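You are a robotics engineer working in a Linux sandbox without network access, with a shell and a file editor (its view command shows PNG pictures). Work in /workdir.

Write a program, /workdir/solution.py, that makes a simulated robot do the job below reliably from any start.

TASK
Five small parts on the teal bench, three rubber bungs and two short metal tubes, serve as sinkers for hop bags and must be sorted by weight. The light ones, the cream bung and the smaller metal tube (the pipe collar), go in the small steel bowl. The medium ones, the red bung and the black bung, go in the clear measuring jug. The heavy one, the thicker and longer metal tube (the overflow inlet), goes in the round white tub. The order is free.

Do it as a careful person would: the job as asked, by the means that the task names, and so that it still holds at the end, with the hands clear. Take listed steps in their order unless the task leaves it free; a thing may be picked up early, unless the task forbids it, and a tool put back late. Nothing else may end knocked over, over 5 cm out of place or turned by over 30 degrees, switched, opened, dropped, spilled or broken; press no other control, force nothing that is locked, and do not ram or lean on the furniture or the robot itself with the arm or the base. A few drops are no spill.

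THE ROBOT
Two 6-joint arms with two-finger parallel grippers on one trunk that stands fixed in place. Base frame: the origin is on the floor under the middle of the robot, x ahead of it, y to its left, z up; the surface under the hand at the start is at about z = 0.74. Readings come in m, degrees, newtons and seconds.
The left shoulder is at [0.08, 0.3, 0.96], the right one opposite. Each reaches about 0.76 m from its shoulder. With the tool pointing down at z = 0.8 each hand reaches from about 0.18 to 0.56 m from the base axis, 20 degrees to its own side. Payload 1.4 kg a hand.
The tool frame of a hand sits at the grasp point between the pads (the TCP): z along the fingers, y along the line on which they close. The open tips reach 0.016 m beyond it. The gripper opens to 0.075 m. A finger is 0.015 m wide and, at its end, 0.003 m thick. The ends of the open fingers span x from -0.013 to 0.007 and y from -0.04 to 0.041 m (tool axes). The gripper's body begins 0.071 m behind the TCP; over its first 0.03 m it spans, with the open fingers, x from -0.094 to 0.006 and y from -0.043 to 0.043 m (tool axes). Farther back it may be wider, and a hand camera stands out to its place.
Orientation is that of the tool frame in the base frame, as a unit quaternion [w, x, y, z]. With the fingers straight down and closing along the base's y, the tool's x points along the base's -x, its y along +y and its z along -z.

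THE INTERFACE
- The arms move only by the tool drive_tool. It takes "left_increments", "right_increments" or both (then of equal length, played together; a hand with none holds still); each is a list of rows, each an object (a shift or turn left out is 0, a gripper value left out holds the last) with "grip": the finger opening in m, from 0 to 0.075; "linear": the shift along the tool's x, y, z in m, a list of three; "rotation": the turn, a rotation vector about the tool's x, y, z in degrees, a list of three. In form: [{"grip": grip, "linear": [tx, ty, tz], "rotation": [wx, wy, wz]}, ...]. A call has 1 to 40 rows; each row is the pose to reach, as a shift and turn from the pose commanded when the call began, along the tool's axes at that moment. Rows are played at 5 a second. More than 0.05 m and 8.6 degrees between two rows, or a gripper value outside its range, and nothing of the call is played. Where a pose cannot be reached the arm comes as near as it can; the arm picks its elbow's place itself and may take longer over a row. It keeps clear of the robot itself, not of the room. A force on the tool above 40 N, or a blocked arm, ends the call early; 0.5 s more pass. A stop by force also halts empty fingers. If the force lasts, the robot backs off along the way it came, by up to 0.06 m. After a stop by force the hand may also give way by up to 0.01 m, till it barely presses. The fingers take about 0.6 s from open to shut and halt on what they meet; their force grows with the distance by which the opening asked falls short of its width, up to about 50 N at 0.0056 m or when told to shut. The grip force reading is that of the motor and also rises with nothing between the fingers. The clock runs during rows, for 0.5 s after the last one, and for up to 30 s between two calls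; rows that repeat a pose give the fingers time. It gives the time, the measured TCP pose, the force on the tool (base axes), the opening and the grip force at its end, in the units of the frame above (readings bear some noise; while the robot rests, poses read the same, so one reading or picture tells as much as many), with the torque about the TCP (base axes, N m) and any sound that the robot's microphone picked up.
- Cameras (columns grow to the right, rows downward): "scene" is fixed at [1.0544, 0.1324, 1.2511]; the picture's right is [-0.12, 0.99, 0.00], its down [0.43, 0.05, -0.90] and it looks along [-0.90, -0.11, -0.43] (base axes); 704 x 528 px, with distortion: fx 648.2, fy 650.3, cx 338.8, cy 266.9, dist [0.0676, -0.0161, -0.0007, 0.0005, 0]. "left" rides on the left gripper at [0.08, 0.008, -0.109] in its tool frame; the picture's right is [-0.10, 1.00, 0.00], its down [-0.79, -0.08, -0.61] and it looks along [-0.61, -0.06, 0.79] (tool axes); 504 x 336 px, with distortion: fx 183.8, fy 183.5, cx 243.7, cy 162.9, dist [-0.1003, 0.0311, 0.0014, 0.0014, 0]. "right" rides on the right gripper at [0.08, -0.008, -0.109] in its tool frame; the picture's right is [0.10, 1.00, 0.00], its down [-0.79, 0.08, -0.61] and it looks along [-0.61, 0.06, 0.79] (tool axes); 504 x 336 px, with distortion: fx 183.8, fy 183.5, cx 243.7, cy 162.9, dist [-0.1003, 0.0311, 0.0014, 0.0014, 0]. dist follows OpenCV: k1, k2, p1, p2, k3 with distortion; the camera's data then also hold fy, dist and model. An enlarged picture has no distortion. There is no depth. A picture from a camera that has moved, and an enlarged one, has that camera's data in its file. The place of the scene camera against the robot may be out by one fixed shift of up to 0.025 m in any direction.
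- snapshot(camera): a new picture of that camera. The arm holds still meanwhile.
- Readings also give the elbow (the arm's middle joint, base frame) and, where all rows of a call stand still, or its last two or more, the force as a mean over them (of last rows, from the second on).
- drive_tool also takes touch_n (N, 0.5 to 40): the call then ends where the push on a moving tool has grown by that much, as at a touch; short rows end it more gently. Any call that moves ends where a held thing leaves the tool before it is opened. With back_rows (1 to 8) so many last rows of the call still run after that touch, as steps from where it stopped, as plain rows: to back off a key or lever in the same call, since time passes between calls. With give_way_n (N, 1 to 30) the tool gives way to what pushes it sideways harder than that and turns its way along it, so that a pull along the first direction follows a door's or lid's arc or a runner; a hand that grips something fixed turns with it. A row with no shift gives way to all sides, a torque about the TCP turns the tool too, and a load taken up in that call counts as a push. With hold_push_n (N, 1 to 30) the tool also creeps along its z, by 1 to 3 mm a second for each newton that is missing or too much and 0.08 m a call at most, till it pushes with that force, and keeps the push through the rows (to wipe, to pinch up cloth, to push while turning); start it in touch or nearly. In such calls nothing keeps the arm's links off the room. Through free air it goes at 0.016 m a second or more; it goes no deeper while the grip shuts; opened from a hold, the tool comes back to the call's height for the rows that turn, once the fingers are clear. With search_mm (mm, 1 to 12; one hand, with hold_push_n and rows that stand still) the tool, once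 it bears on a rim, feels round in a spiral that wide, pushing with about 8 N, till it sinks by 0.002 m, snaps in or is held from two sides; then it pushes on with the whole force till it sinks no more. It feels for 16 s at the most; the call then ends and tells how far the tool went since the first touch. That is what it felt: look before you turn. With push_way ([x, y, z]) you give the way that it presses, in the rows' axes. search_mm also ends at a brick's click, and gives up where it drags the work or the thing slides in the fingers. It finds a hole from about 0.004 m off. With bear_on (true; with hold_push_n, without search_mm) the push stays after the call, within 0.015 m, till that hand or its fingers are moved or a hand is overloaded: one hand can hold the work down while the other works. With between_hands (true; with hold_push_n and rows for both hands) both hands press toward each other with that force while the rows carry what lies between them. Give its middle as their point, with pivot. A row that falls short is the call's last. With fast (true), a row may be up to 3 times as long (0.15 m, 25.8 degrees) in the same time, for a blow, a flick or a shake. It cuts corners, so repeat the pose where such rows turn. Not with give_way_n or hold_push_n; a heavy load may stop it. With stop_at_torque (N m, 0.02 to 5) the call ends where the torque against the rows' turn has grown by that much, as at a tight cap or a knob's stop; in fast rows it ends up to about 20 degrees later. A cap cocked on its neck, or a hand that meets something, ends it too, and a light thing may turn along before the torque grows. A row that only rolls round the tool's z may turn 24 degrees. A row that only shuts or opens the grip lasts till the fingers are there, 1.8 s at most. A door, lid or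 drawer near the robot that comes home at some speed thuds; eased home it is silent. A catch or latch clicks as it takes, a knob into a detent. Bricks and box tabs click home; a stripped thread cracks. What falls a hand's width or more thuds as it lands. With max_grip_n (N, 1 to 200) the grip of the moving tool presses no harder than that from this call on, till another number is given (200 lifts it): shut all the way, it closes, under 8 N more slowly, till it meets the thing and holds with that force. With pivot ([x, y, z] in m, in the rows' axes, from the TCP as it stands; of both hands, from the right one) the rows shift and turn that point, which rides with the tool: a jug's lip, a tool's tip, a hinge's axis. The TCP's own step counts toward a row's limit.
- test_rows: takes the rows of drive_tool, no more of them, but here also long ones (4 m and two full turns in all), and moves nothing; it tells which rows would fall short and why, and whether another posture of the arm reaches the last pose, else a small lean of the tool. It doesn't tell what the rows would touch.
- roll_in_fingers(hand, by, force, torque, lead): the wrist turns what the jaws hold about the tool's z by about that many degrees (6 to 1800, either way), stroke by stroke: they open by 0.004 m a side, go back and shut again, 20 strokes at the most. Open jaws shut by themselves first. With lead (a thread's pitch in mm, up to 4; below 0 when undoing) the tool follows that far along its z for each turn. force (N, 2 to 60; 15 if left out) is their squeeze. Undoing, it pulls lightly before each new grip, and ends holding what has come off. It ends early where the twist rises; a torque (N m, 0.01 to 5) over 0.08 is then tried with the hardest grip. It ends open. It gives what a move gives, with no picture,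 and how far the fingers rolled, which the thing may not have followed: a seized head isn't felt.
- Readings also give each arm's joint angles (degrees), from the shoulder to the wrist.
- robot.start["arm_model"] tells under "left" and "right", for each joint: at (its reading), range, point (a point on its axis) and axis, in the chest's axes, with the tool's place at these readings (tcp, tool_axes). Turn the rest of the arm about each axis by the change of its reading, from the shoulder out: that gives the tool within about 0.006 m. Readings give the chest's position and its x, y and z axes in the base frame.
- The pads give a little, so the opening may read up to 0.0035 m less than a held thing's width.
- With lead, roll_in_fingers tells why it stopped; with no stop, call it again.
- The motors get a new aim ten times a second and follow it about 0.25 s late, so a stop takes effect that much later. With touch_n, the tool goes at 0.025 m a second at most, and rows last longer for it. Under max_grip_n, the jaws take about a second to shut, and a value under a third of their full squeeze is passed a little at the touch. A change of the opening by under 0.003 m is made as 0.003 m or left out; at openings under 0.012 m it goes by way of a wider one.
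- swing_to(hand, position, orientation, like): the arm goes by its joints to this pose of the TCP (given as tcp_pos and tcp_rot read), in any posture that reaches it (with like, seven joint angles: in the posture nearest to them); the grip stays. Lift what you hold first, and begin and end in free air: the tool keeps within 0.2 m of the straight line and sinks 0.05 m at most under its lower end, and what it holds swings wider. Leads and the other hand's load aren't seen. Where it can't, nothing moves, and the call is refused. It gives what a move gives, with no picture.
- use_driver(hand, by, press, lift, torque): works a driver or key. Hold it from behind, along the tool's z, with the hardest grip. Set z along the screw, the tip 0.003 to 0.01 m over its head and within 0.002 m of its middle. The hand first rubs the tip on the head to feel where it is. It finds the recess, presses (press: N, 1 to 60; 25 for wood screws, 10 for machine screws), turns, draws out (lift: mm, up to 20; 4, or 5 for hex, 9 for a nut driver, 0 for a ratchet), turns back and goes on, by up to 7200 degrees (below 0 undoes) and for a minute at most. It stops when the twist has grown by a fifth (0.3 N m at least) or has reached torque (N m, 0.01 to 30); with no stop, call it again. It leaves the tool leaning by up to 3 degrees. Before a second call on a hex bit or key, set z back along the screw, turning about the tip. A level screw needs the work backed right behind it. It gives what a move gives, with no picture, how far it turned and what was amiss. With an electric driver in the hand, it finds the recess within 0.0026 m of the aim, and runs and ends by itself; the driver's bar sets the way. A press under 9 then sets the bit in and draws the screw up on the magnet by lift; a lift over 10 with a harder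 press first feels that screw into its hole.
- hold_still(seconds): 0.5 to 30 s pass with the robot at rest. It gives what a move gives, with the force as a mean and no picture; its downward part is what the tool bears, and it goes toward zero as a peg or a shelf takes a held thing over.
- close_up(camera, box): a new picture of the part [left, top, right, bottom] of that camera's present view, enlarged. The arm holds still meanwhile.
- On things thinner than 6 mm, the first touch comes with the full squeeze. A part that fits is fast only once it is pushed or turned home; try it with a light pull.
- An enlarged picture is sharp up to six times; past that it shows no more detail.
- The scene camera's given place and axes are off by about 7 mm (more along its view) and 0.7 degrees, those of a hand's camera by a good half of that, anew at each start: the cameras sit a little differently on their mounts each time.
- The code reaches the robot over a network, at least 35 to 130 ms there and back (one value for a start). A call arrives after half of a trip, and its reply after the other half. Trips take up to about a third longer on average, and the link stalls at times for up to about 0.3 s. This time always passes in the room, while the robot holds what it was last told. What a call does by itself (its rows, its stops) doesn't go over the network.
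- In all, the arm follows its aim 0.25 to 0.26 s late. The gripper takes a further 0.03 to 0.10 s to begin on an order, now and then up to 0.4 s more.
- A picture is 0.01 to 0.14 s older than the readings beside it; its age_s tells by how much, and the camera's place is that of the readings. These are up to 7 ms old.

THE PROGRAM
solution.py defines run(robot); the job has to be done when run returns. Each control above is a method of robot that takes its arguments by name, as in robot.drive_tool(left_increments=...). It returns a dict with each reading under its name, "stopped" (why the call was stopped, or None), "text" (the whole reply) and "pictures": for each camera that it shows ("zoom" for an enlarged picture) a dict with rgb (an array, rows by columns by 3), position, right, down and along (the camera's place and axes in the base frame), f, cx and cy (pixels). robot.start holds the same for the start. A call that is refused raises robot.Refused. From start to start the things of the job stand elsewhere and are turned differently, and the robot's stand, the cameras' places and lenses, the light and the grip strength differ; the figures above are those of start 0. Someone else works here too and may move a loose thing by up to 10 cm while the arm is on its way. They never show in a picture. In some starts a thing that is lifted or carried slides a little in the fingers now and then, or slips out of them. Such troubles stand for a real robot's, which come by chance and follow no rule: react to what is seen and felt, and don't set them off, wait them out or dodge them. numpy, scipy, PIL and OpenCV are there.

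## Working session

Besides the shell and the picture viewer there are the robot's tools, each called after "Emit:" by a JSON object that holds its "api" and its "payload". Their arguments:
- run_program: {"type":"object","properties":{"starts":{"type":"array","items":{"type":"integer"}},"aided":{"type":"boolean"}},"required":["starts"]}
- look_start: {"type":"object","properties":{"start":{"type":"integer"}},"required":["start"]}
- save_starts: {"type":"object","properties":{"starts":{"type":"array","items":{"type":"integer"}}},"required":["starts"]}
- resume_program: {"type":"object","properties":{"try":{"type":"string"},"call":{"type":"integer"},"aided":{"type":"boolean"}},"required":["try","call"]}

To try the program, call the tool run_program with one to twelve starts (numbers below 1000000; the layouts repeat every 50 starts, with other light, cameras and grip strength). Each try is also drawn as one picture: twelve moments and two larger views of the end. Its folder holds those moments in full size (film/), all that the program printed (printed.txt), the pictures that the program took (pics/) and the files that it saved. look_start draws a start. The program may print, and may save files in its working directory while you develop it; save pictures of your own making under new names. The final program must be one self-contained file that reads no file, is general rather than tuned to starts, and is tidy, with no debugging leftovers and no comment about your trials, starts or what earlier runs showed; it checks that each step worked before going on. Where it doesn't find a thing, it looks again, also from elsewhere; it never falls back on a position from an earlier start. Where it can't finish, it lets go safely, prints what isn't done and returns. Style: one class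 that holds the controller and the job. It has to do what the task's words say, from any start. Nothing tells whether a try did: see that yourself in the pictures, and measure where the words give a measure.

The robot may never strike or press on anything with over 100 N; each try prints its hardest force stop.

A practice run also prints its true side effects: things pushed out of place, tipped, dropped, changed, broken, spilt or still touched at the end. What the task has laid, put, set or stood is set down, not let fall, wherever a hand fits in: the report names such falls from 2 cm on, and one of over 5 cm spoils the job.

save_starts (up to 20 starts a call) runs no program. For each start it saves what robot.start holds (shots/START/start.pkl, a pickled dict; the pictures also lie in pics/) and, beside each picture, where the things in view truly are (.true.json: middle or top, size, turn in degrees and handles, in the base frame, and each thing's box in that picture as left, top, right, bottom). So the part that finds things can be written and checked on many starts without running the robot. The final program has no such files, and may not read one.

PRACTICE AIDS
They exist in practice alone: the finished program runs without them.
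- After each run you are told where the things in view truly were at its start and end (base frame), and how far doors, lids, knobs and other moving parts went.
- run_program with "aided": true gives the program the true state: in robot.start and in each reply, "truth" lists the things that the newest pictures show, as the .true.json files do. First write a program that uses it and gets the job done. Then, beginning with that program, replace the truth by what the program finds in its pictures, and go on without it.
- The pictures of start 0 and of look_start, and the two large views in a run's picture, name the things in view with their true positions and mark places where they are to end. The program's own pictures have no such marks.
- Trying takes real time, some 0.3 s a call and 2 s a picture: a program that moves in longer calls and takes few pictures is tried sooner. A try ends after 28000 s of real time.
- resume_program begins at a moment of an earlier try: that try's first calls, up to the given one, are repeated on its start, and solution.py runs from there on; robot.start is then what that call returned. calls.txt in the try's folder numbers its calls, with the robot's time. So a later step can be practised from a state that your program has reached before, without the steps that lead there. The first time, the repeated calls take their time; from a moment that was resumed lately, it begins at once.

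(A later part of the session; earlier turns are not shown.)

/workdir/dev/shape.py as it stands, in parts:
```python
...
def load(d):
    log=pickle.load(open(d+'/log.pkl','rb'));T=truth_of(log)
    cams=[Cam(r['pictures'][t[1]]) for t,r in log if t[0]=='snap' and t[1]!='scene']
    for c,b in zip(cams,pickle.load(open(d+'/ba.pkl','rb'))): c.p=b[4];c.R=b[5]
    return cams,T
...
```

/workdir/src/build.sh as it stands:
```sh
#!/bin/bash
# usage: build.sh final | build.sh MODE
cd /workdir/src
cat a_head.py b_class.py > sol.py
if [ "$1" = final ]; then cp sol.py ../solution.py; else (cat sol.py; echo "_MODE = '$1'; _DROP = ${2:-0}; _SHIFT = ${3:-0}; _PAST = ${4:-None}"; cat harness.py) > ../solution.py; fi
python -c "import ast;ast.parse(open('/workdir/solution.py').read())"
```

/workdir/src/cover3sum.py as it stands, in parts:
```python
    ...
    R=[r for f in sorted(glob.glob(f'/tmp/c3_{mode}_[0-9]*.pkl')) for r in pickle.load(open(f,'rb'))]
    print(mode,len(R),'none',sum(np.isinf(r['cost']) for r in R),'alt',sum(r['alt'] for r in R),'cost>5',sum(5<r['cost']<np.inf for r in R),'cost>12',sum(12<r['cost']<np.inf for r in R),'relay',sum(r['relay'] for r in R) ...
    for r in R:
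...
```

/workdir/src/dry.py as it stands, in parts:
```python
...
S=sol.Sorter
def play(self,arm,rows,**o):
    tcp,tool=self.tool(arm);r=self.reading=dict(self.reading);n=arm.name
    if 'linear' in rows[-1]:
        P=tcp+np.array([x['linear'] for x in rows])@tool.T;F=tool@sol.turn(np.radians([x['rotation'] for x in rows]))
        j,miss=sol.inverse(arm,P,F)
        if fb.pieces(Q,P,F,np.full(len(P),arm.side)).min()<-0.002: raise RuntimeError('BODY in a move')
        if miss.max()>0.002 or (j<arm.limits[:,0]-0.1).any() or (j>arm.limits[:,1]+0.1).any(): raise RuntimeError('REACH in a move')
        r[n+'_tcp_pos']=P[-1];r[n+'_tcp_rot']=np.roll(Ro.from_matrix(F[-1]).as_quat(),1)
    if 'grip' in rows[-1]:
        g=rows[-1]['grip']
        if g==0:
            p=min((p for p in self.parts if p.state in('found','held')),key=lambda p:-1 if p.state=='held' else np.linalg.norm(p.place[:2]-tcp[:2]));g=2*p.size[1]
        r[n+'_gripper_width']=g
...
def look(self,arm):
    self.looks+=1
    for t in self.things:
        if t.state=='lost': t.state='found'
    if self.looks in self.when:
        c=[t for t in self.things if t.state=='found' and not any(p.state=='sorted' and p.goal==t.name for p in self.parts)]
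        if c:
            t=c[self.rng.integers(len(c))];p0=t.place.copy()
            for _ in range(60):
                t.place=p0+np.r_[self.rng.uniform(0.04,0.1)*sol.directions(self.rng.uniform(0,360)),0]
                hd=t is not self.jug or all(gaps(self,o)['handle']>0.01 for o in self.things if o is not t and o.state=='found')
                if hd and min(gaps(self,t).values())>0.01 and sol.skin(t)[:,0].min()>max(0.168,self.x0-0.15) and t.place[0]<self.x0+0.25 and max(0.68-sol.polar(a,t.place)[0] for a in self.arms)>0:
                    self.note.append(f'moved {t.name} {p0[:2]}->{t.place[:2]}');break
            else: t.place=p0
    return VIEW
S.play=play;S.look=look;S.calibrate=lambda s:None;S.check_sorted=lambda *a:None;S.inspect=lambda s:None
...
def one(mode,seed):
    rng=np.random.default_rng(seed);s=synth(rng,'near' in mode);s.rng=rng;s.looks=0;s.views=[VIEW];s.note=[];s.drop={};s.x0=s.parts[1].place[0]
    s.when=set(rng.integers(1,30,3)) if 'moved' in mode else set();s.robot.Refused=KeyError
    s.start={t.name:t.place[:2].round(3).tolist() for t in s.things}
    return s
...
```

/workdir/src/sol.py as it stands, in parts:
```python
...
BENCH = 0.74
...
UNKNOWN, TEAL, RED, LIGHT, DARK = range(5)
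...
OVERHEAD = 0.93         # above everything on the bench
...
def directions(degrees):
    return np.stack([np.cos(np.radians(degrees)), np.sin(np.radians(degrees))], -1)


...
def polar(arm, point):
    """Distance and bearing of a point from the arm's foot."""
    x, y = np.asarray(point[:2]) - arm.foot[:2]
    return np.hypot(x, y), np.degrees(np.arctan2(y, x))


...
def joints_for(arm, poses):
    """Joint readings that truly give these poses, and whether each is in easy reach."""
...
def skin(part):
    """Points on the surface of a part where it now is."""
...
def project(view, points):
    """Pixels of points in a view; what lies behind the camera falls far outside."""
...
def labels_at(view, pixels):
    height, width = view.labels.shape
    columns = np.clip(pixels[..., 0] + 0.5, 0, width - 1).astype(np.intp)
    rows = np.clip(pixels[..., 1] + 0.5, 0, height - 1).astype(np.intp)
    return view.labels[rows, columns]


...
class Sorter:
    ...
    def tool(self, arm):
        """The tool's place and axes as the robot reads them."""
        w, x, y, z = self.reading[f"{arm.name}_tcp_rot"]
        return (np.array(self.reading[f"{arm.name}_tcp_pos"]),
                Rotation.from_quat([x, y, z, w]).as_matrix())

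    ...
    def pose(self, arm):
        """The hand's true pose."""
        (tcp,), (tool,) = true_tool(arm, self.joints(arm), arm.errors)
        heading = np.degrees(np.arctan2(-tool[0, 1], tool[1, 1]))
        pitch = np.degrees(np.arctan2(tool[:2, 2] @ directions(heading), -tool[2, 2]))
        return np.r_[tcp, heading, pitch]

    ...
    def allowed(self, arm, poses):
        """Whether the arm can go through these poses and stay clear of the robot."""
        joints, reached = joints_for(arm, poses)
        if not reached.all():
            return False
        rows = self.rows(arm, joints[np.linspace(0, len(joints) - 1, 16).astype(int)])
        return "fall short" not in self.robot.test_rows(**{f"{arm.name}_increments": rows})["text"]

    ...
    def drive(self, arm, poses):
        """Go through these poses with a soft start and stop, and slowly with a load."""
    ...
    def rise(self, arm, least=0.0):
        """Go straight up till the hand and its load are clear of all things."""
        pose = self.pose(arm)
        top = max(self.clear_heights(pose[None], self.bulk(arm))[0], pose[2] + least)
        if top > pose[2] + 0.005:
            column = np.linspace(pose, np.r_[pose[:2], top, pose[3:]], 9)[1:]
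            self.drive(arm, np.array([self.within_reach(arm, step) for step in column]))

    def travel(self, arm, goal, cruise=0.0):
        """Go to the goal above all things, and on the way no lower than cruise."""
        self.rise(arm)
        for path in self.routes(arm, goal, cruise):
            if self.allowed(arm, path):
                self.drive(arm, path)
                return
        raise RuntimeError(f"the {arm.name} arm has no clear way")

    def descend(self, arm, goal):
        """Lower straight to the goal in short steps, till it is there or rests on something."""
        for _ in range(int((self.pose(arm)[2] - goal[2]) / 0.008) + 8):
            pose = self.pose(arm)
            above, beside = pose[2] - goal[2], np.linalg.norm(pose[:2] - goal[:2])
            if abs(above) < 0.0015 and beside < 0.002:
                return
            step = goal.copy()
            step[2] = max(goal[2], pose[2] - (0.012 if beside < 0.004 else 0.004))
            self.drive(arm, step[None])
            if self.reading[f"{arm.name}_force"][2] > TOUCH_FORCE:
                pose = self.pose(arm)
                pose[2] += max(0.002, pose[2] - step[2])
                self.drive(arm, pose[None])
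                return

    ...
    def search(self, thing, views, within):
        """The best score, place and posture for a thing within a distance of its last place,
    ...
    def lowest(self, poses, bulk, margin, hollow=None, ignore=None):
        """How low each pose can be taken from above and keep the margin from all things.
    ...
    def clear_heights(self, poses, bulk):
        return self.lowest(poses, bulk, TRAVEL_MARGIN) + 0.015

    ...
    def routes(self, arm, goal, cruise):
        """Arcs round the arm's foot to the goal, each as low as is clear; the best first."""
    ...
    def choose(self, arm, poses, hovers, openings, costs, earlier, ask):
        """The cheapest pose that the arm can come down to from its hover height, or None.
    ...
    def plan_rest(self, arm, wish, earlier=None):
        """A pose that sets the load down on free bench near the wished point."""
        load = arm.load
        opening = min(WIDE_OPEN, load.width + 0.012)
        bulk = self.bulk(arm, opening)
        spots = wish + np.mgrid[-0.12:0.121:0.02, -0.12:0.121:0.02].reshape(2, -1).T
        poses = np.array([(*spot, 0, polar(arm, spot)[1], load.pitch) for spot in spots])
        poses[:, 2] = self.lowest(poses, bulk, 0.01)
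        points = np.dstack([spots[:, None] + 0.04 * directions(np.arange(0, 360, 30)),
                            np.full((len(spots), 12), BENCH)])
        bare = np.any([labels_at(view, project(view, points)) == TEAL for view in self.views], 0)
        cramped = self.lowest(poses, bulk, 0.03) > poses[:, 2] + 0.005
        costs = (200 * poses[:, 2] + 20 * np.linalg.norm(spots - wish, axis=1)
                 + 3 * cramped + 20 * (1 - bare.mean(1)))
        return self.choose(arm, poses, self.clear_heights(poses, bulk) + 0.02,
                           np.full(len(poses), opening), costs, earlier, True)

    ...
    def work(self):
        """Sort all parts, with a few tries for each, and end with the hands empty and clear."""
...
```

```bash
cd /workdir/src && export OMP_NUM_THREADS=1 OPENBLAS_NUM_THREADS=1 && sleep 45; wc -l /tmp/dry1.txt; python - <<'E'
import re,numpy as np
D=[eval(re.search(r'\[.*?\]',l)[0]) for l in open('/tmp/dry1.txt') if ' ok ' in l]
D=np.array(D);print(np.percentile(D,[0,50,90,97,100],axis=0)); print(sum('relay' in l for l in open('/tmp/dry1.txt')))
E
cat > dbg4.py <<'E'
from dry import *
s=one(sys.argv[1],int(sys.argv[2]));print(s.start,s.jugyaw,[np.degrees(a.errors[:6]) for a in s.arms])
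def wrap(name,f2):
    f=getattr(S,name)
    def g(self,*a,**k):
        try: r=f(self,*a,**k)
        except RuntimeError as e:
            if name=='travel': print('travel fails from',self.pose(a[0]),'to',a[1]);pickle.dump(0,open('/dev/null','wb'));fail(self,*a)
            raise
        m=f2(self,r,*a,**k)
        if m: print(name,m)
        return r
    setattr(S,name,g)
def fail(self,arm,goal,cruise=0):
    for path in self.routes(arm,goal,cruise)[:15]:
        j,ok=sol.joints_for(arm,path);print('   ',''.join('.' if o else 'x' for o in ok),path[:,2].max().round(3),path[(~ok).argmax()],np.degrees(j[(~ok).argmax()]).round())
wrap('travel',lambda *a,**k:None)
for n in('plan_grasp','plan_release','plan_rest'): wrap(n,lambda s,r,arm,*a,**k:f"{arm.name} {r and r.pose} {r and r.hover[2]} {r and r.cost} {k}")
wrap('choose_arm',lambda s,r,p,v:f'=== {p.name} {p.place} {r[0].name} {r[2]} {v.place}')
wrap('attempt',lambda s,r,*a: (not r and setattr(s,'n',getattr(s,'n',0)+1)) or (getattr(s,'n',0)>2 and sys.exit()))
s.work()
E
python dbg4.py moved 50 | tail -42
```

```text
114 /tmp/dry1.txt
[[  9.    12.     7.    85.    84.  ]
 [ 14.    15.     7.   100.    97.  ]
 [ 14.    21.     7.   105.   103.  ]
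 [ 14.64  23.     7.   111.   107.92]
 [ 18.    26.     8.   117.   119.  ]]
1
plan_grasp left [ 0.404  0.22   0.76   0.    15.   ] 0.8111489084461377 0.14284324614777247 {}
plan_grasp left [ 0.404  0.22   0.76   0.    15.   ] 0.8111489084461377 0.14284324614777247 {}
plan_release left [  0.52    0.299   0.772 -15.     15.   ] 0.8427487620826076 76.53732250863386 {}
plan_release left [  0.52    0.299   0.772 -15.     15.   ] 0.8427487620826076 76.53732250863386 {}
plan_release left [  0.52    0.299   0.772 -15.     15.   ] 0.8427487620826076 76.53732250863386 {}
plan_grasp left [  0.391  -0.188   0.758 -15.     44.   ] 0.8179827286577135 4.6848803808813395 {'ask': False}
plan_grasp right [ 0.393 -0.19   0.759  0.    30.   ] 0.8193564064605511 0.5326470627606363 {'ask': False}
choose_arm === overflow inlet [ 0.4  -0.19  0.  ] right 20.0 [  0.54   -0.249 176.   ]
plan_grasp right [ 0.342 -0.138  0.76   0.    20.   ] 0.8197451826492029 0.3259611338825384 {}
plan_grasp right [ 0.342 -0.138  0.76   0.    20.   ] 0.8197451826492029 0.3259611338825384 {}
plan_grasp right [ 0.342 -0.138  0.76   0.    20.   ] 0.8197451826492029 0.3259611338825384 {}
plan_release right [ 0.535 -0.249  0.767  0.    20.   ] 0.8817452958682942 76.0679753662342 {}
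plan_release right [ 0.535 -0.249  0.767  0.    20.   ] 0.8817452958682942 76.0679753662342 {}
plan_release right [ 0.535 -0.249  0.767  0.    20.   ] 0.8817452958682942 76.0679753662342 {}
plan_grasp left [   0.474    0.018    0.765 -135.     -25.   ] 0.8228818706865121 4.018684735086237 {'ask': False}
plan_grasp right [ 0.472  0.015  0.762 45.    44.   ] 0.8324383011514147 2.550935499842036 {'ask': False}
choose_arm === black bung [  0.471   0.014 155.   ] left 15 [  0.539   0.096 200.   ]
plan_grasp left [   0.474    0.018    0.765 -135.     -25.   ] 0.8228818706865121 4.018684735086237 {}
plan_grasp left [   0.474    0.018    0.765 -135.     -25.   ] 0.8228818706865121 4.018684735086237 {}
plan_grasp left [   0.474    0.018    0.765 -135.     -25.   ] 0.8228818706865121 4.018684735086237 {}
plan_release left [  0.546   0.092   0.865 -30.     35.   ] 0.9472415176037985 87.47525622355624 {}
travel fails from [   0.474    0.018    0.805 -134.998  -25.   ] to [  0.546   0.092   0.947 -30.     35.   ]
    ...xxxxxxxxxxxxxxxxxxxx......... 0.951 [   0.474    0.018    0.928 -134.998  -25.   ] [ 47.  63.  32.  90. 117. -89.]
    ...xxxxxxxxxxxxxxxx............. 0.951 [   0.474    0.018    0.923 -134.998  -25.   ] [ 47.  63.  35.  88. 117. -89.]
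    ...xxxxxxxxxxx.................. 0.951 [   0.474    0.018    0.916 -134.998  -25.   ] [ 47.  62.  37.  86. 117. -89.]
    ...xxxxxxxxxxxxxxxx............. 0.951 [   0.474    0.018    0.921 -134.998  -25.   ] [ 47.  63.  35.  87. 117. -89.]
    ...xxxxxxxxxxxxxxxxxxxxxx....... 0.951 [   0.474    0.018    0.918 -134.998  -25.   ] [ 47.  62.  36.  87. 117. -89.]
    ...xxxxxxxxxxx.................. 0.951 [   0.474    0.018    0.913 -134.998  -25.   ] [ 47.  62.  38.  85. 117. -89.]
    ...xxxxxxxxxxxxxxxxxxxx......... 0.951 [   0.474    0.018    0.918 -134.998  -25.   ] [ 47.  62.  37.  86. 117. -89.]
    ...xxxxxxxxx.................... 0.949 [   0.474    0.018    0.912 -134.998  -25.   ] [ 47.  62.  39.  85. 117. -89.]
    ...xxxxxxxxxxxxxxx.............. 0.951 [   0.474    0.018    0.91  -134.998  -25.   ] [ 47.  62.  39.  84. 117. -89.]
    ...xxxxxxxxxxx.................. 0.95 [   0.474    0.018    0.906 -134.998  -25.   ] [ 47.  62.  40.  83. 117. -89.]
    ...xxxxxxx...................... 0.948 [   0.474    0.018    0.906 -134.998  -25.   ] [ 47.  62.  40.  83. 117. -89.]
    ...xxxxxx....................... 0.947 [   0.474    0.018    0.906 -134.998  -25.   ] [ 47.  62.  41.  83. 117. -89.]
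    ....xxx......................... 0.949 [   0.461    0.031    0.92  -130.623  -22.5  ] [ 46.  58.  43.  86. 114. -85.]
    ....xx.......................... 0.948 [   0.461    0.031    0.92  -130.623  -20.542] [ 45.  58.  43.  86. 112. -86.]
    ....xx.......................... 0.947 [   0.461    0.031    0.921 -130.623  -18.585] [ 45.  58.  42.  86. 110. -87.]
Setback: the left arm has no clear way.
plan_rest left None None None {}
Setback: the left hand finds no room.
plan_rest left None None None {}
Setback: the left hand finds no room.
```

```bash
cd /workdir/src && export OMP_NUM_THREADS=1 OPENBLAS_NUM_THREADS=1 && python - <<'E'
s=open('b_class.py').read()
old=s[s.index("    def travel("):s.index("    def descend(")]
new='''    def travel(self, arm, goal, cruise=0.0):
        """Go to the goal above all things, and on the way no lower than cruise.
        Where no way leads there from low down, climb first."""
        for level in (BENCH, OVERHEAD + 0.03):
            self.rise(arm, level - self.pose(arm)[2])
            for path in self.routes(arm, goal, cruise):
                if self.allowed(arm, path):
                    self.drive(arm, path)
                    return
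        raise RuntimeError(f"the {arm.name} arm has no clear way")

'''
s=s.replace(old,new)
old=s[s.index("        spots = wish + np.mgrid"):s.index("        return self.choose(arm, poses, self.clear_heights(poses, bulk) + 0.02")]
print(old)
new='''        spots = wish + np.mgrid[-0.12:0.121:0.02, -0.12:0.121:0.02].reshape(2, -1).T
        poses = np.array([(*spot, 0, polar(arm, spot)[1], pitch)
                          for spot, pitch in product(spots, (load.pitch, 15))])
        poses[:, 2] = self.lowest(poses, bulk, 0.01)
        points = np.dstack([poses[:, None, :2] + 0.04 * directions(np.arange(0, 360, 30)),
                            np.full((len(poses), 12), BENCH)])
        bare = np.any([labels_at(view, project(view, points)) == TEAL for view in self.views], 0)
        cramped = self.lowest(poses, bulk, 0.03) > poses[:, 2] + 0.005
        costs = (200 * poses[:, 2] + 20 * np.linalg.norm(poses[:, :2] - wish, axis=1)
                 + 3 * cramped + 20 * (1 - bare.mean(1)) + np.abs(poses[:, 4] - load.pitch) / 3)
'''
s=s.replace(old,new)
open('b_class.py','w').write(s)
E
./build.sh work 0 0; awk 'length>99' sol.py; python dry.py moved 50 51; cat > dbg5.py <<'E'
from dry import *
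s=one('moved',50);f=S.put_in
def put_in(self,arm,v):
    if arm.load.part.name=='black bung' and not hasattr(self,'x'):
        self.x=1;print(self.pose(arm));r=self.plan_rest(arm,arm.load.part.place[:2]);print('rest',r and r.pose,r and r.hover,r and r.cost);raise RuntimeError('test')
    f(self,arm,v)
S.put_in=put_in;s.work();print(s.note,[p.state for p in s.parts])
E
python dbg5.py
```

```text
        spots = wish + np.mgrid[-0.12:0.121:0.02, -0.12:0.121:0.02].reshape(2, -1).T
        poses = np.array([(*spot, 0, polar(arm, spot)[1], load.pitch) for spot in spots])
        poses[:, 2] = self.lowest(poses, bulk, 0.01)
        points = np.dstack([spots[:, None] + 0.04 * directions(np.arange(0, 360, 30)),
                            np.full((len(spots), 12), BENCH)])
        bare = np.any([labels_at(view, project(view, points)) == TEAL for view in self.views], 0)
        cramped = self.lowest(poses, bulk, 0.03) > poses[:, 2] + 0.005
        costs = (200 * poses[:, 2] + 20 * np.linalg.norm(spots - wish, axis=1)
                 + 3 * cramped + 20 * (1 - bare.mean(1)))

moved 50 ok [18, 12, 7, 100, 95] looks 50 asked 49 cpu 28 ['moved steel bowl [0.508 0.239]->[0.521 0.278]', 'moved overflow inlet [ 0.4  -0.19]->[ 0.348 -0.138]', 'moved measuring jug [0.604 0.098]->[0.539 0.096]']  
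[   0.474    0.018    0.805 -134.998  -25.   ]
rest [  0.371   0.034   0.772 -40.477  15.   ] [  0.371   0.034   0.807 -40.477  15.   ] 169.67376896632172
Setback: test.
['moved steel bowl [0.508 0.239]->[0.521 0.278]', 'moved overflow inlet [ 0.4  -0.19]->[ 0.348 -0.138]', 'moved measuring jug [0.604 0.098]->[0.539 0.096]', 'relay'] ['sorted', 'sorted', 'sorted', 'sorted', 'sorted']
```

```bash
cd /workdir/src && export OMP_NUM_THREADS=1 OPENBLAS_NUM_THREADS=1 && python - <<'E'
s=open('dry.py').read()
s=s.replace("g=2*p.size[1]","g=2*p.size[1] if p.postures is sol.TUBE else arm.load.width if arm.load else np.ptp(sol.skin(p)@tool[:,1])")
s=s.replace("t=c[self.rng.integers(len(c))];p0=t.place.copy()","t=c[self.rng.integers(len(c))];p0=t.place.copy();q0=t.posture")
s=s.replace("                hd=t is not","                if self.turned and t.colours: t.place[2]=self.rng.uniform(0,360);t.posture=str(self.rng.choice(t.postures))\n                hd=t is not")
s=s.replace("else: t.place=p0\n","else: t.place=p0;t.posture=q0\n")
s=s.replace("s.robot.Refused=KeyError","s.robot.Refused=KeyError;s.turned='turned' in mode")
s=s.replace("{t.place[:2]}');break","{t.place} {t.posture[:3]}');break")
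open('dry.py','w').write(s)
E
mkdir -p /tmp/dry && cp sol.py dry.py cover3.py fitbody2.py /tmp/dry/ && (nohup sh -c 'python dry.py turnedmoved 300 350; python dry.py near 400 440; python dry.py moved 500 570; python dry.py nearturnedmoved 600 630' > /tmp/dry2.txt 2>&1 &); sleep 570; wc -l /tmp/dry2.txt;  grep -v " ok " /tmp/dry2.txt | cut -c1-1000
```

```text
22 /tmp/dry2.txt
```

```bash
while [ $(wc -l < /tmp/dry2.txt) -lt 190 ] && pgrep -f dry.py >/dev/null; do sleep 20; done; wc -l /tmp/dry2.txt; grep -v " ok " /tmp/dry2.txt | sed "s/'relay', //g" | cut -c1-1100
```

```text
Still running in the background as job /tmp/bash_jobs.1000/5bcc300ff7f5 (pid 11009).
```

```bash
wc -l /tmp/dry2.txt; grep -v " ok " /tmp/dry2.txt | sed "s/'relay', //g" | cut -c1-1100
```

```text
72 /tmp/dry2.txt
```

```bash
wc -l /tmp/dry2.txt; grep -v " ok " /tmp/dry2.txt | sed "s/'relay', //g" | cut -c1-1100
```

```text
147 /tmp/dry2.txt
```

```bash
cat /tmp/bash_jobs.1000/5bcc300ff7f5/stdout; python - <<'E'
import re,numpy as np
L=[l for l in open('/tmp/dry2.txt') if ' ok ' in l]
D=np.array([eval(re.search(r'\[.*?\]',l)[0]) for l in L]);print(len(L),np.percentile(D,[0,50,90,97,100],axis=0)); print(sum('relay' in l for l in L))
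for l,d in zip(L,D):
    if d[:3].max()>27: print(l[:400])
E
```

```text
190 /tmp/dry2.txt
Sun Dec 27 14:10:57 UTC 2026
190 [[  9.   12.    7.   81.   80. ]
 [ 14.   15.    7.  100.   97. ]
 [ 14.   18.2   7.  108.  106. ]
 [ 17.   23.    7.  117.  115. ]
 [ 18.   25.    9.  122.  125. ]]
0
```

```bash
cd /workdir && src/build.sh final && wc -l solution.py && awk 'length>99' solution.py | wc -l && grep -c -E "truth|debug|trial|_MODE|HARNESS|open\(|pickle|imwrite" solution.py; cp solution.py dev/final_043.py; md5sum solution.py; diff dev/final_037.py solution.py | grep -c '^[<>]'; ls runs | sed 's/.*start//' | sort -n | uniq | tail -5
```

```text
1308 solution.py
0
0
bf351f80212fae20fd49487f2ec8c73c  solution.py
71
502
511
525
535
541
```

Emit:
{"api": "run_program", "payload": {"starts": [1046,1000,1002,1006,1011,1025,1035,1030,1020,1045], "aided": false}}

```text
start 1046: the program ran to its end; ended at 363 s after 304 calls; force stops 0; side effects: none; picture: runs/043_start1046/film.png
truly, at the start (base frame, m): pipe collar middle [0.31, 0.22, 0.749], turned -90.0 degrees; weighing bowl middle [0.499, 0.373, 0.763], turned -86.0 degrees; rubber bung middle [0.206, 0.167, 0.754], turned 160.0 degrees; rubber bung middle [0.397, -0.015, 0.754], turned -81.0 degrees; measuring jug middle [0.522, 0.088, 0.812], turned 80.0 degrees; rubber bung middle [0.243, 0.077, 0.754], turned 50.0 degrees; overflow inlet middle [0.3, -0.19, 0.753], turned -90.0 degrees; grist tub middle [0.441, -0.236, 0.783], turned 8.0 degrees; yeast glass middle [0.595, -0.36, 0.79], turned -90.0 degrees; lid middle [0.625, -0.16, 0.829], turned -83.0 degrees; hop jar middle [0.625, -0.16, 0.786], turned -83.0 degrees; teaspoon middle [0.47, -0.52, 0.747], turned -85.0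 degrees; grain scoop middle [0.665, 0.08, 0.761], turned -87.0 degrees; crown cap middle [0.64, -0.55, 0.743], turned -90.0 degrees; grain bowl middle [0.779, 0.351, 0.79], turned -75.0 degrees; beer bottle middle [0.78, -0.43, 0.853], turned -67.0 degrees
truly, at the end (base frame, m): pipe collar middle [0.494, 0.388, 0.756], turned -83.0 degrees; weighing bowl middle [0.499, 0.373, 0.763], turned -86.0 degrees; rubber bung middle [0.503, 0.361, 0.761], turned 175.0 degrees; measuring jug middle [0.525, 0.087, 0.812], turned 81.0 degrees; overflow inlet middle [0.442, -0.237, 0.757], turned -74.0 degrees; grist tub middle [0.441, -0.236, 0.783], turned 8.0 degrees; teaspoon middle [0.47, -0.52, 0.747], turned -85.0 degrees; yeast glass middle [0.595, -0.36, 0.79], turned -90.0 degrees; lid middle [0.55, -0.69, 0.859], turned -102.0 degrees; malt jar middle [0.55, -0.69, 0.801], turned -102.0 degrees; crown cap middle [0.64, -0.49, 0.743], turned -90.0 degrees; crown cap middle [0.64, -0.55, 0.743], turned -90.0 degrees
truly, parts that move: kitchen scale tare button slides from 0 (shut) to 2 (open) mm: -0 at the start, -0 to -0 on the way, -0 at the end; capper bell slides from 0 (shut) to 32 (open) mm: 0 at the start, 0 to 0 on the way, 0 at the end

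start 1000: the program ran to its end; ended at 337 s after 286 calls; force stops 0; side effects: none; picture: runs/043_start1000/film.png
truly, at the start (base frame, m): pipe collar middle [0.31, 0.27, 0.749], turned -90.0 degrees; weighing bowl middle [0.445, 0.331, 0.763], turned -166.0 degrees; rubber bung middle [0.327, 0.199, 0.754], turned 122.0 degrees; rubber bung middle [0.197, -0.086, 0.754], turned -31.0 degrees; measuring jug middle [0.523, 0.073, 0.812], turned 100.0 degrees; rubber bung middle [0.272, 0.108, 0.754], turned 48.0 degrees; overflow inlet middle [0.3, -0.14, 0.753], turned -90.0 degrees; grist tub middle [0.478, -0.131, 0.783], turned -169.0 degrees; yeast glass middle [0.595, -0.31, 0.79], turned -90.0 degrees; teaspoon middle [0.47, -0.47, 0.747], turned -85.0 degrees; lid middle [0.625, -0.11, 0.829], turned -83.0 degrees; hop jar middle [0.625, -0.11, 0.786], turned -83.0 degrees; grain scoop middle [0.665, 0.13, 0.761], turned -87.0 degrees; lid middle [0.55, -0.64, 0.859], turned -102.0 degrees; kitchen scale tare button middle [0.714, -0.125, 0.759], slid to -0.0 (shut 0.0, open 0.002); malt jar middle [0.55, -0.64, 0.801], turned -102.0 degrees
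truly, at the end (base frame, m): pipe collar middle [0.445, 0.35, 0.756], turned -91.0 degrees; weighing bowl middle [0.445, 0.331, 0.763], turned -166.0 degrees; rubber bung middle [0.445, 0.315, 0.761], turned 136.0 degrees; measuring jug middle [0.527, 0.071, 0.812], turned 100.0 degrees; overflow inlet middle [0.462, -0.137, 0.757], turned -75.0 degrees; grist tub middle [0.478, -0.131, 0.783], turned -169.0 degrees; teaspoon middle [0.47, -0.47, 0.747], turned -85.0 degrees; lid middle [0.55, -0.64, 0.859], turned -102.0 degrees; yeast glass middle [0.595, -0.31, 0.79], turned -90.0 degrees; malt jar middle [0.55, -0.64, 0.801], turned -102.0 degrees; crown cap middle [0.64, -0.44, 0.743], turned -90.0 degrees; crown cap middle [0.64, -0.5, 0.743], turned -90.0 degrees
truly, parts that move: kitchen scale tare button slides from 0 (shut) to 2 (open) mm: -0 at the start, -0 to -0 on the way, -0 at the end

start 1002: the program ran to its end; ended at 358 s after 292 calls; force stops 0; side effects: none; picture: runs/043_start1002/film.png
truly, at the start (base frame, m): pipe collar middle [0.31, 0.22, 0.749], turned -90.0 degrees; weighing bowl middle [0.441, 0.352, 0.763], turned 132.0 degrees; rubber bung middle [0.385, 0.095, 0.754], turned 164.0 degrees; rubber bung middle [0.395, -0.13, 0.754], turned -79.0 degrees; measuring jug middle [0.474, -0.013, 0.812], turned 179.0 degrees; rubber bung middle [0.295, -0.078, 0.754], turned 74.0 degrees; overflow inlet middle [0.3, -0.19, 0.753], turned -90.0 degrees; grist tub middle [0.447, -0.301, 0.783], turned -4.0 degrees; yeast glass middle [0.595, -0.36, 0.79], turned -90.0 degrees; lid middle [0.625, -0.16, 0.829], turned -83.0 degrees; hop jar middle [0.625, -0.16, 0.786], turned -83.0 degrees;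 teaspoon middle [0.47, -0.52, 0.747], turned -85.0 degrees; crown cap middle [0.64, -0.49, 0.743], turned -90.0 degrees; kitchen scale tare button middle [0.714, -0.175, 0.759], slid to -0.0 (shut 0.0, open 0.002); grain scoop middle [0.665, 0.08, 0.761], turned -87.0 degrees; crown cap middle [0.64, -0.55, 0.743], turned -90.0 degrees
truly, at the end (base frame, m): pipe collar middle [0.436, 0.371, 0.756], turned -75.0 degrees; weighing bowl middle [0.441, 0.352, 0.763], turned 132.0 degrees; rubber bung middle [0.445, 0.336, 0.761], turned 164.0 degrees; measuring jug middle [0.479, -0.01, 0.812], turned 179.0 degrees; overflow inlet middle [0.448, -0.303, 0.757], turned -90.0 degrees; grist tub middle [0.447, -0.301, 0.783], turned -4.0 degrees; teaspoon middle [0.47, -0.52, 0.747], turned -85.0 degrees; yeast glass middle [0.595, -0.36, 0.79], turned -90.0 degrees; lid middle [0.55, -0.69, 0.859], turned -102.0 degrees; malt jar middle [0.55, -0.69, 0.801], turned -102.0 degrees; crown cap middle [0.64, -0.49, 0.743], turned -90.0 degrees; crown cap middle [0.64, -0.55, 0.743], turned -90.0 degrees; lid middle [0.625, -0.16, 0.829], turned -83.0 degrees
truly, parts that move: kitchen scale tare button slides from 0 (shut) to 2 (open) mm: -0 at the start, -0 to -0 on the way, -0 at the end

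start 1006: the program ran to its end; ended at 337 s after 279 calls; force stops 0; side effects: none; picture: runs/043_start1006/film.png
truly, at the start (base frame, m): pipe collar middle [0.31, 0.27, 0.749], turned -90.0 degrees; weighing bowl middle [0.408, 0.407, 0.763], turned -96.0 degrees; rubber bung middle [0.274, 0.115, 0.754], turned -37.0 degrees; rubber bung middle [0.19, -0.084, 0.754], turned 100.0 degrees; measuring jug middle [0.488, 0.082, 0.812], turned -18.0 degrees; rubber bung middle [0.307, -0.049, 0.754], turned 54.0 degrees; overflow inlet middle [0.3, -0.14, 0.753], turned -90.0 degrees; grist tub middle [0.471, -0.114, 0.783], turned 17.0 degrees; yeast glass middle [0.595, -0.31, 0.79], turned -90.0 degrees; teaspoon middle [0.47, -0.47, 0.747], turned -85.0 degrees; lid middle [0.625, -0.11, 0.829], turned -83.0 degrees; hop jar middle [0.625, -0.11, 0.786], turned -83.0 degrees; grain scoop middle [0.665, 0.13, 0.761], turned -87.0 degrees; lid middle [0.55, -0.64, 0.859], turned -102.0 degrees; malt jar middle [0.55, -0.64, 0.801], turned -102.0 degrees; beer bottle middle [0.78, -0.38, 0.853], turned -67.0 degrees
truly, at the end (base frame, m): pipe collar middle [0.403, 0.423, 0.756], turned -78.0 degrees; weighing bowl middle [0.408, 0.407, 0.763], turned -96.0 degrees; rubber bung middle [0.411, 0.39, 0.761], turned 23.0 degrees; measuring jug middle [0.489, 0.081, 0.812], turned -18.0 degrees; overflow inlet middle [0.459, -0.123, 0.757], turned -60.0 degrees; grist tub middle [0.471, -0.114, 0.783], turned 17.0 degrees; teaspoon middle [0.47, -0.47, 0.747], turned -85.0 degrees; lid middle [0.55, -0.64, 0.859], turned -102.0 degrees; yeast glass middle [0.595, -0.31, 0.79], turned -90.0 degrees; malt jar middle [0.55, -0.64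, 0.801], turned -102.0 degrees; crown cap middle [0.64, -0.5, 0.743], turned -90.0 degrees
truly, parts that move: kitchen scale tare button slides from 0 (shut) to 2 (open) mm: -0 at the start, -0 to -0 on the way, -0 at the end; capper bell slides from 0 (shut) to 32 (open) mm: 0 at the start, 0 to 0 on the way, 0 at the end

start 1011: the program ran to its end; ended at 330 s after 281 calls; force stops 0; side effects: none; picture: runs/043_start1011/film.png
truly, at the start (base frame, m): pipe collar middle [0.31, 0.27, 0.749], turned -90.0 degrees; weighing bowl middle [0.462, 0.295, 0.763], turned 86.0 degrees; rubber bung middle [0.197, 0.155, 0.754], turned -176.0 degrees; rubber bung middle [0.221, -0.074, 0.754], turned 116.0 degrees; measuring jug middle [0.411, 0.107, 0.812], turned 56.0 degrees; rubber bung middle [0.254, 0.014, 0.754], turned -171.0 degrees; overflow inlet middle [0.3, -0.14, 0.753], turned -90.0 degrees; grist tub middle [0.488, -0.133, 0.783], turned 93.0 degrees; yeast glass middle [0.595, -0.31, 0.79], turned -90.0 degrees; teaspoon middle [0.47, -0.47, 0.747], turned -85.0 degrees; lid middle [0.625, -0.11, 0.829], turned -83.0 degrees; hop jar middle [0.625, -0.11, 0.786], turned -83.0 degrees; grain scoop middle [0.665, 0.13, 0.761], turned -87.0 degrees; lid middle [0.55, -0.64, 0.859], turned -102.0 degrees; kitchen scale tare button middle [0.714, -0.125, 0.759], slid to -0.0 (shut 0.0, open 0.002); malt jar middle [0.55, -0.64, 0.801], turned -102.0 degrees
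truly, at the end (base frame, m): pipe collar middle [0.461, 0.314, 0.756], turned -91.0 degrees; weighing bowl middle [0.462, 0.295, 0.763], turned 86.0 degrees; rubber bung middle [0.463, 0.279, 0.761], turned 169.0 degrees; measuring jug middle [0.412, 0.107, 0.812], turned 56.0 degrees; overflow inlet middle [0.49, -0.133, 0.757], turned -75.0 degrees; grist tub middle [0.488, -0.133, 0.783], turned 93.0 degrees; teaspoon middle [0.47, -0.47, 0.747], turned -85.0 degrees; lid middle [0.55, -0.64, 0.859], turned -102.0 degrees; yeast glass middle [0.595, -0.31, 0.79], turned -90.0 degrees; malt jar middle [0.55, -0.64, 0.801], turned -102.0 degrees; crown cap middle [0.64, -0.44, 0.743], turned -90.0 degrees; crown cap middle [0.64, -0.5, 0.743], turned -90.0 degrees
truly, parts that move: kitchen scale tare button slides from 0 (shut) to 2 (open) mm: -0 at the start, -0 to -0 on the way, -0 at the end; capper bell slides from 0 (shut) to 32 (open) mm: 0 at the start, 0 to 0 on the way, 0 at the end

start 1025: the program ran to its end; ended at 357 s after 295 calls; force stops 0; side effects: none; picture: runs/043_start1025/film.png
truly, at the start (base frame, m): pipe collar middle [0.31, 0.22, 0.749], turned -90.0 degrees; weighing bowl middle [0.474, 0.161, 0.763], turned 92.0 degrees; rubber bung middle [0.3, 0.145, 0.754], turned -96.0 degrees; rubber bung middle [0.254, -0.053, 0.754], turned 145.0 degrees; measuring jug middle [0.496, 0.004, 0.812], turned -7.0 degrees; rubber bung middle [0.252, 0.048, 0.754], turned 77.0 degrees; overflow inlet middle [0.3, -0.19, 0.753], turned -90.0 degrees; grist tub middle [0.476, -0.185, 0.783], turned 16.0 degrees; yeast glass middle [0.595, -0.36, 0.79], turned -90.0 degrees; lid middle [0.625, -0.16, 0.829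], turned -83.0 degrees; teaspoon middle [0.47, -0.52, 0.747], turned -85.0 degrees; hop jar middle [0.625, -0.16, 0.786], turned -83.0 degrees; crown cap middle [0.64, -0.55, 0.743], turned -90.0 degrees; grain scoop middle [0.665, 0.08, 0.761], turned -87.0 degrees; grain bowl middle [0.779, 0.351, 0.79], turned -75.0 degrees; beer bottle middle [0.78, -0.43, 0.853], turned -67.0 degrees
truly, at the end (base frame, m): pipe collar middle [0.478, 0.182, 0.756], turned -100.0 degrees; weighing bowl middle [0.474, 0.161, 0.763], turned 92.0 degrees; rubber bung middle [0.467, 0.146, 0.761], turned -10.0 degrees; measuring jug middle [0.501, 0.004, 0.812], turned -7.0 degrees; overflow inlet middle [0.46, -0.191, 0.757], turned -75.0 degrees; grist tub middle [0.476, -0.185, 0.783], turned 16.0 degrees; teaspoon middle [0.47, -0.52, 0.747], turned -85.0 degrees; yeast glass middle [0.595, -0.36, 0.79], turned -90.0 degrees; lid middle [0.55, -0.69, 0.859], turned -102.0 degrees; malt jar middle [0.55, -0.69, 0.801], turned -102.0 degrees; crown cap middle [0.64, -0.49, 0.743], turned -90.0 degrees; crown cap middle [0.64, -0.55, 0.743], turned -90.0 degrees; lid middle [0.625, -0.16, 0.829], turned -83.0 degrees
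truly, parts that move: kitchen scale tare button slides from 0 (shut) to 2 (open) mm: -0 at the start, -0 to -0 on the way, -0 at the end; capper bell slides from 0 (shut) to 32 (open) mm: 0 at the start, 0 to 0 on the way, 0 at the end

start 1035: the program ran to its end; ended at 328 s after 280 calls; force stops 0; side effects: none; picture: runs/043_start1035/film.png
truly, at the start (base frame, m): pipe collar middle [0.31, 0.22, 0.749], turned -90.0 degrees; weighing bowl middle [0.465, 0.194, 0.763], turned 107.0 degrees; rubber bung middle [0.255, 0.063, 0.754], turned 68.0 degrees; rubber bung middle [0.394, -0.033, 0.754], turned -36.0 degrees; measuring jug middle [0.531, -0.017, 0.812], turned 85.0 degrees; rubber bung middle [0.281, -0.01, 0.754], turned -30.0 degrees; overflow inlet middle [0.3, -0.19, 0.753], turned -90.0 degrees; grist tub middle [0.462, -0.242, 0.783], turned 176.0 degrees; yeast glass middle [0.595, -0.36, 0.79], turned -90.0 degrees; lid middle [0.625, -0.16, 0.829], turned -83.0 degrees; teaspoon middle [0.47, -0.52, 0.747], turned -85.0 degrees; hop jar middle [0.625, -0.16, 0.786], turned -83.0 degrees; kitchen scale tare button middle [0.714, -0.175, 0.759], slid to -0.0 (shut 0.0, open 0.002); grain scoop middle [0.665, 0.08, 0.761], turned -87.0 degrees; crown cap middle [0.64, -0.55, 0.743], turned -90.0 degrees; grain bowl middle [0.779, 0.351, 0.79], turned -75.0 degrees
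truly, at the end (base frame, m): pipe collar middle [0.47, 0.214, 0.756], turned -105.0 degrees; weighing bowl middle [0.465, 0.194, 0.763], turned 107.0 degrees; rubber bung middle [0.459, 0.179, 0.761], turned 113.0 degrees; measuring jug middle [0.534, -0.015, 0.812], turned 85.0 degrees; overflow inlet middle [0.464, -0.243, 0.757], turned -75.0 degrees; grist tub middle [0.462, -0.242, 0.783], turned 176.0 degrees; teaspoon middle [0.47, -0.52, 0.747], turned -85.0 degrees; yeast glass middle [0.595, -0.36, 0.79], turned -90.0 degrees; lid middle [0.55, -0.69, 0.859], turned -102.0 degrees; malt jar middle [0.55, -0.69, 0.801], turned -102.0 degrees; crown cap middle [0.64, -0.49, 0.743], turned -90.0 degrees; crown cap middle [0.64, -0.55, 0.743], turned -90.0 degrees; lid middle [0.625, -0.16, 0.829], turned -83.0 degrees
truly, parts that move: kitchen scale tare button slides from 0 (shut) to 2 (open) mm: -0 at the start, -0 to -0 on the way, -0 at the end; capper bell slides from 0 (shut) to 32 (open) mm: 0 at the start, 0 to 0 on the way, 0 at the end; dial turns from 0 (shut) to 355 (open) degrees: 0 at the start, 0 to 0 on the way, 0 at the end

start 1030: the program ran to its end; ended at 331 s after 295 calls; force stops 0; side effects: none; picture: runs/043_start1030/film.png
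truly, at the start (base frame, m): pipe collar middle [0.41, 0.27, 0.749], turned -90.0 degrees; weighing bowl middle [0.582, 0.255, 0.763], turned 157.0 degrees; rubber bung middle [0.343, 0.156, 0.754], turned 149.0 degrees; rubber bung middle [0.496, -0.001, 0.754], turned -9.0 degrees; measuring jug middle [0.63, 0.074, 0.812], turned 95.0 degrees; rubber bung middle [0.415, 0.045, 0.754], turned 22.0 degrees; overflow inlet middle [0.4, -0.14, 0.753], turned -90.0 degrees; grist tub middle [0.579, -0.162, 0.783], turned 106.0 degrees; teaspoon middle [0.57, -0.47, 0.747], turned -85.0 degrees; yeast glass middle [0.695, -0.31, 0.79], turned -90.0 degrees; lid middle [0.725, -0.11, 0.829], turned -83.0 degrees; hop jar middle [0.725, -0.11, 0.786], turned -83.0 degrees; crown cap middle [0.74, -0.44, 0.743], turned -90.0 degrees; crown cap middle [0.74, -0.5, 0.743], turned -90.0 degrees; lid middle [0.65, -0.64, 0.859], turned -102.0 degrees; grain scoop middle [0.765, 0.13, 0.761], turned -87.0 degrees
truly, at the end (base frame, m): pipe collar middle [0.582, 0.235, 0.756], turned -91.0 degrees; weighing bowl middle [0.582, 0.255, 0.763], turned 157.0 degrees; rubber bung middle [0.581, 0.27, 0.761], turned 179.0 degrees; measuring jug middle [0.629, 0.073, 0.812], turned 95.0 degrees; grist tub middle [0.579, -0.162, 0.783], turned 106.0 degrees; teaspoon middle [0.57, -0.47, 0.747], turned -85.0 degrees; left bench drawer middle [0.45, 0.26, 0.628], slid to 0.0 (shut 0.0, open 0.34); right bench drawer middle [0.45, -0.64, 0.628], slid to 0.0 (shut 0.0, open 0.34); middle bench drawer middle [0.45, -0.19, 0.628], slid to 0.0 (shut 0.0, open 0.34); lid middle [0.65, -0.64, 0.859], turned -102.0 degrees
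truly, parts that move: middle bench drawer slides from 0 (shut) to 340 (open) mm: 0 at the start, 0 to 0 on the way, 0 at the end; left bench drawer slides from 0 (shut) to 340 (open) mm: 0 at the start, 0 to 0 on the way, 0 at the end; kitchen scale tare button slides from 0 (shut) to 2 (open) mm: -0 at the start, -0 to -0 on the way, -0 at the end; right bench drawer slides from 0 (shut) to 340 (open) mm: 0 at the start, 0 to 0 on the way, 0 at the end

start 1020: the program ran to its end; ended at 342 s after 280 calls; force stops 0; side effects: none; picture: runs/043_start1020/film.png
truly, at the start (base frame, m): pipe collar middle [0.41, 0.22, 0.749], turned -90.0 degrees; weighing bowl middle [0.576, 0.36, 0.763], turned -15.0 degrees; rubber bung middle [0.355, 0.094, 0.754], turned 21.0 degrees; rubber bung middle [0.292, -0.06, 0.754], turned 58.0 degrees; measuring jug middle [0.579, 0.057, 0.812], turned 111.0 degrees; rubber bung middle [0.367, -0.039, 0.754], turned -127.0 degrees; overflow inlet middle [0.4, -0.19, 0.753], turned -90.0 degrees; grist tub middle [0.555, -0.228, 0.783], turned 88.0 degrees; yeast glass middle [0.695, -0.36, 0.79], turned -90.0 degrees; teaspoon middle [0.57, -0.52, 0.747], turned -85.0 degrees; lid middle [0.725, -0.16, 0.829], turned -83.0 degrees; hop jar middle [0.725, -0.16, 0.786], turned -83.0 degrees; crown cap middle [0.74, -0.49, 0.743], turned -90.0 degrees; grain scoop middle [0.765, 0.08, 0.761], turned -87.0 degrees; crown cap middle [0.74, -0.55, 0.743], turned -90.0 degrees
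truly, at the end (base frame, m): pipe collar middle [0.575, 0.377, 0.756], turned -92.0 degrees; weighing bowl middle [0.576, 0.36, 0.763], turned -15.0 degrees; rubber bung middle [0.575, 0.344, 0.761], turned 51.0 degrees; measuring jug middle [0.58, 0.056, 0.812], turned 111.0 degrees; grist tub middle [0.555, -0.228, 0.783], turned 88.0 degrees; teaspoon middle [0.57, -0.52, 0.747], turned -85.0 degrees; middle bench drawer middle [0.45, -0.24, 0.628], slid to 0.0 (shut 0.0, open 0.34); left bench drawer middle [0.45, 0.21, 0.628], slid to 0.0 (shut 0.0, open 0.34); yeast glass middle [0.695, -0.36, 0.79], turned -90.0 degrees
truly, parts that move: middle bench drawer slides from 0 (shut) to 340 (open) mm: 0 at the start, 0 to 0 on the way, 0 at the end; left bench drawer slides from 0 (shut) to 340 (open) mm: 0 at the start, 0 to 0 on the way, 0 at the end; kitchen scale tare button slides from 0 (shut) to 2 (open) mm: -0 at the start, -0 to -0 on the way, -0 at the end

start 1045: the program ran to its end; ended at 383 s after 310 calls; force stops 0; side effects: none; picture: runs/043_start1045/film.png
truly, at the start (base frame, m): pipe collar middle [0.41, 0.22, 0.749], turned -90.0 degrees; weighing bowl middle [0.537, 0.173, 0.763], turned 60.0 degrees; rubber bung middle [0.383, 0.127, 0.754], turned -86.0 degrees; rubber bung middle [0.471, -0.091, 0.754], turned -7.0 degrees; measuring jug middle [0.625, 0.01, 0.812], turned 0.0 degrees; rubber bung middle [0.493, -0.002, 0.754], turned -104.0 degrees; overflow inlet middle [0.4, -0.19, 0.753], turned -90.0 degrees; grist tub middle [0.585, -0.142, 0.783], turned 89.0 degrees; yeast glass middle [0.695, -0.36, 0.79], turned -90.0 degrees; teaspoon middle [0.57, -0.52, 0.747], turned -85.0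 degrees; lid middle [0.725, -0.16, 0.829], turned -83.0 degrees; hop jar middle [0.725, -0.16, 0.786], turned -83.0 degrees; crown cap middle [0.74, -0.49, 0.743], turned -90.0 degrees; crown cap middle [0.74, -0.55, 0.743], turned -90.0 degrees; grain scoop middle [0.765, 0.08, 0.761], turned -87.0 degrees
truly, at the end (base frame, m): pipe collar middle [0.542, 0.191, 0.756], turned -110.0 degrees; weighing bowl middle [0.537, 0.173, 0.763], turned 60.0 degrees; rubber bung middle [0.533, 0.156, 0.761], turned -70.0 degrees; measuring jug middle [0.577, 0.051, 0.812], turned 0.0 degrees; grist tub middle [0.585, -0.142, 0.783], turned 89.0 degrees; teaspoon middle [0.57, -0.52, 0.747], turned -85.0 degrees; middle bench drawer middle [0.45, -0.24, 0.628], slid to 0.0 (shut 0.0, open 0.34); left bench drawer middle [0.45, 0.21, 0.628], slid to 0.0 (shut 0.0, open 0.34); yeast glass middle [0.695, -0.36, 0.79], turned -90.0 degrees
truly, parts that move: middle bench drawer slides from 0 (shut) to 340 (open) mm: 0 at the start, 0 to 0 on the way, 0 at the end; left bench drawer slides from 0 (shut) to 340 (open) mm: 0 at the start, 0 to 0 on the way, 0 at the end; kitchen scale tare button slides from 0 (shut) to 2 (open) mm: -0 at the start, -0 to -0 on the way, -0 at the end
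Setback: the left hand finds no room.
```

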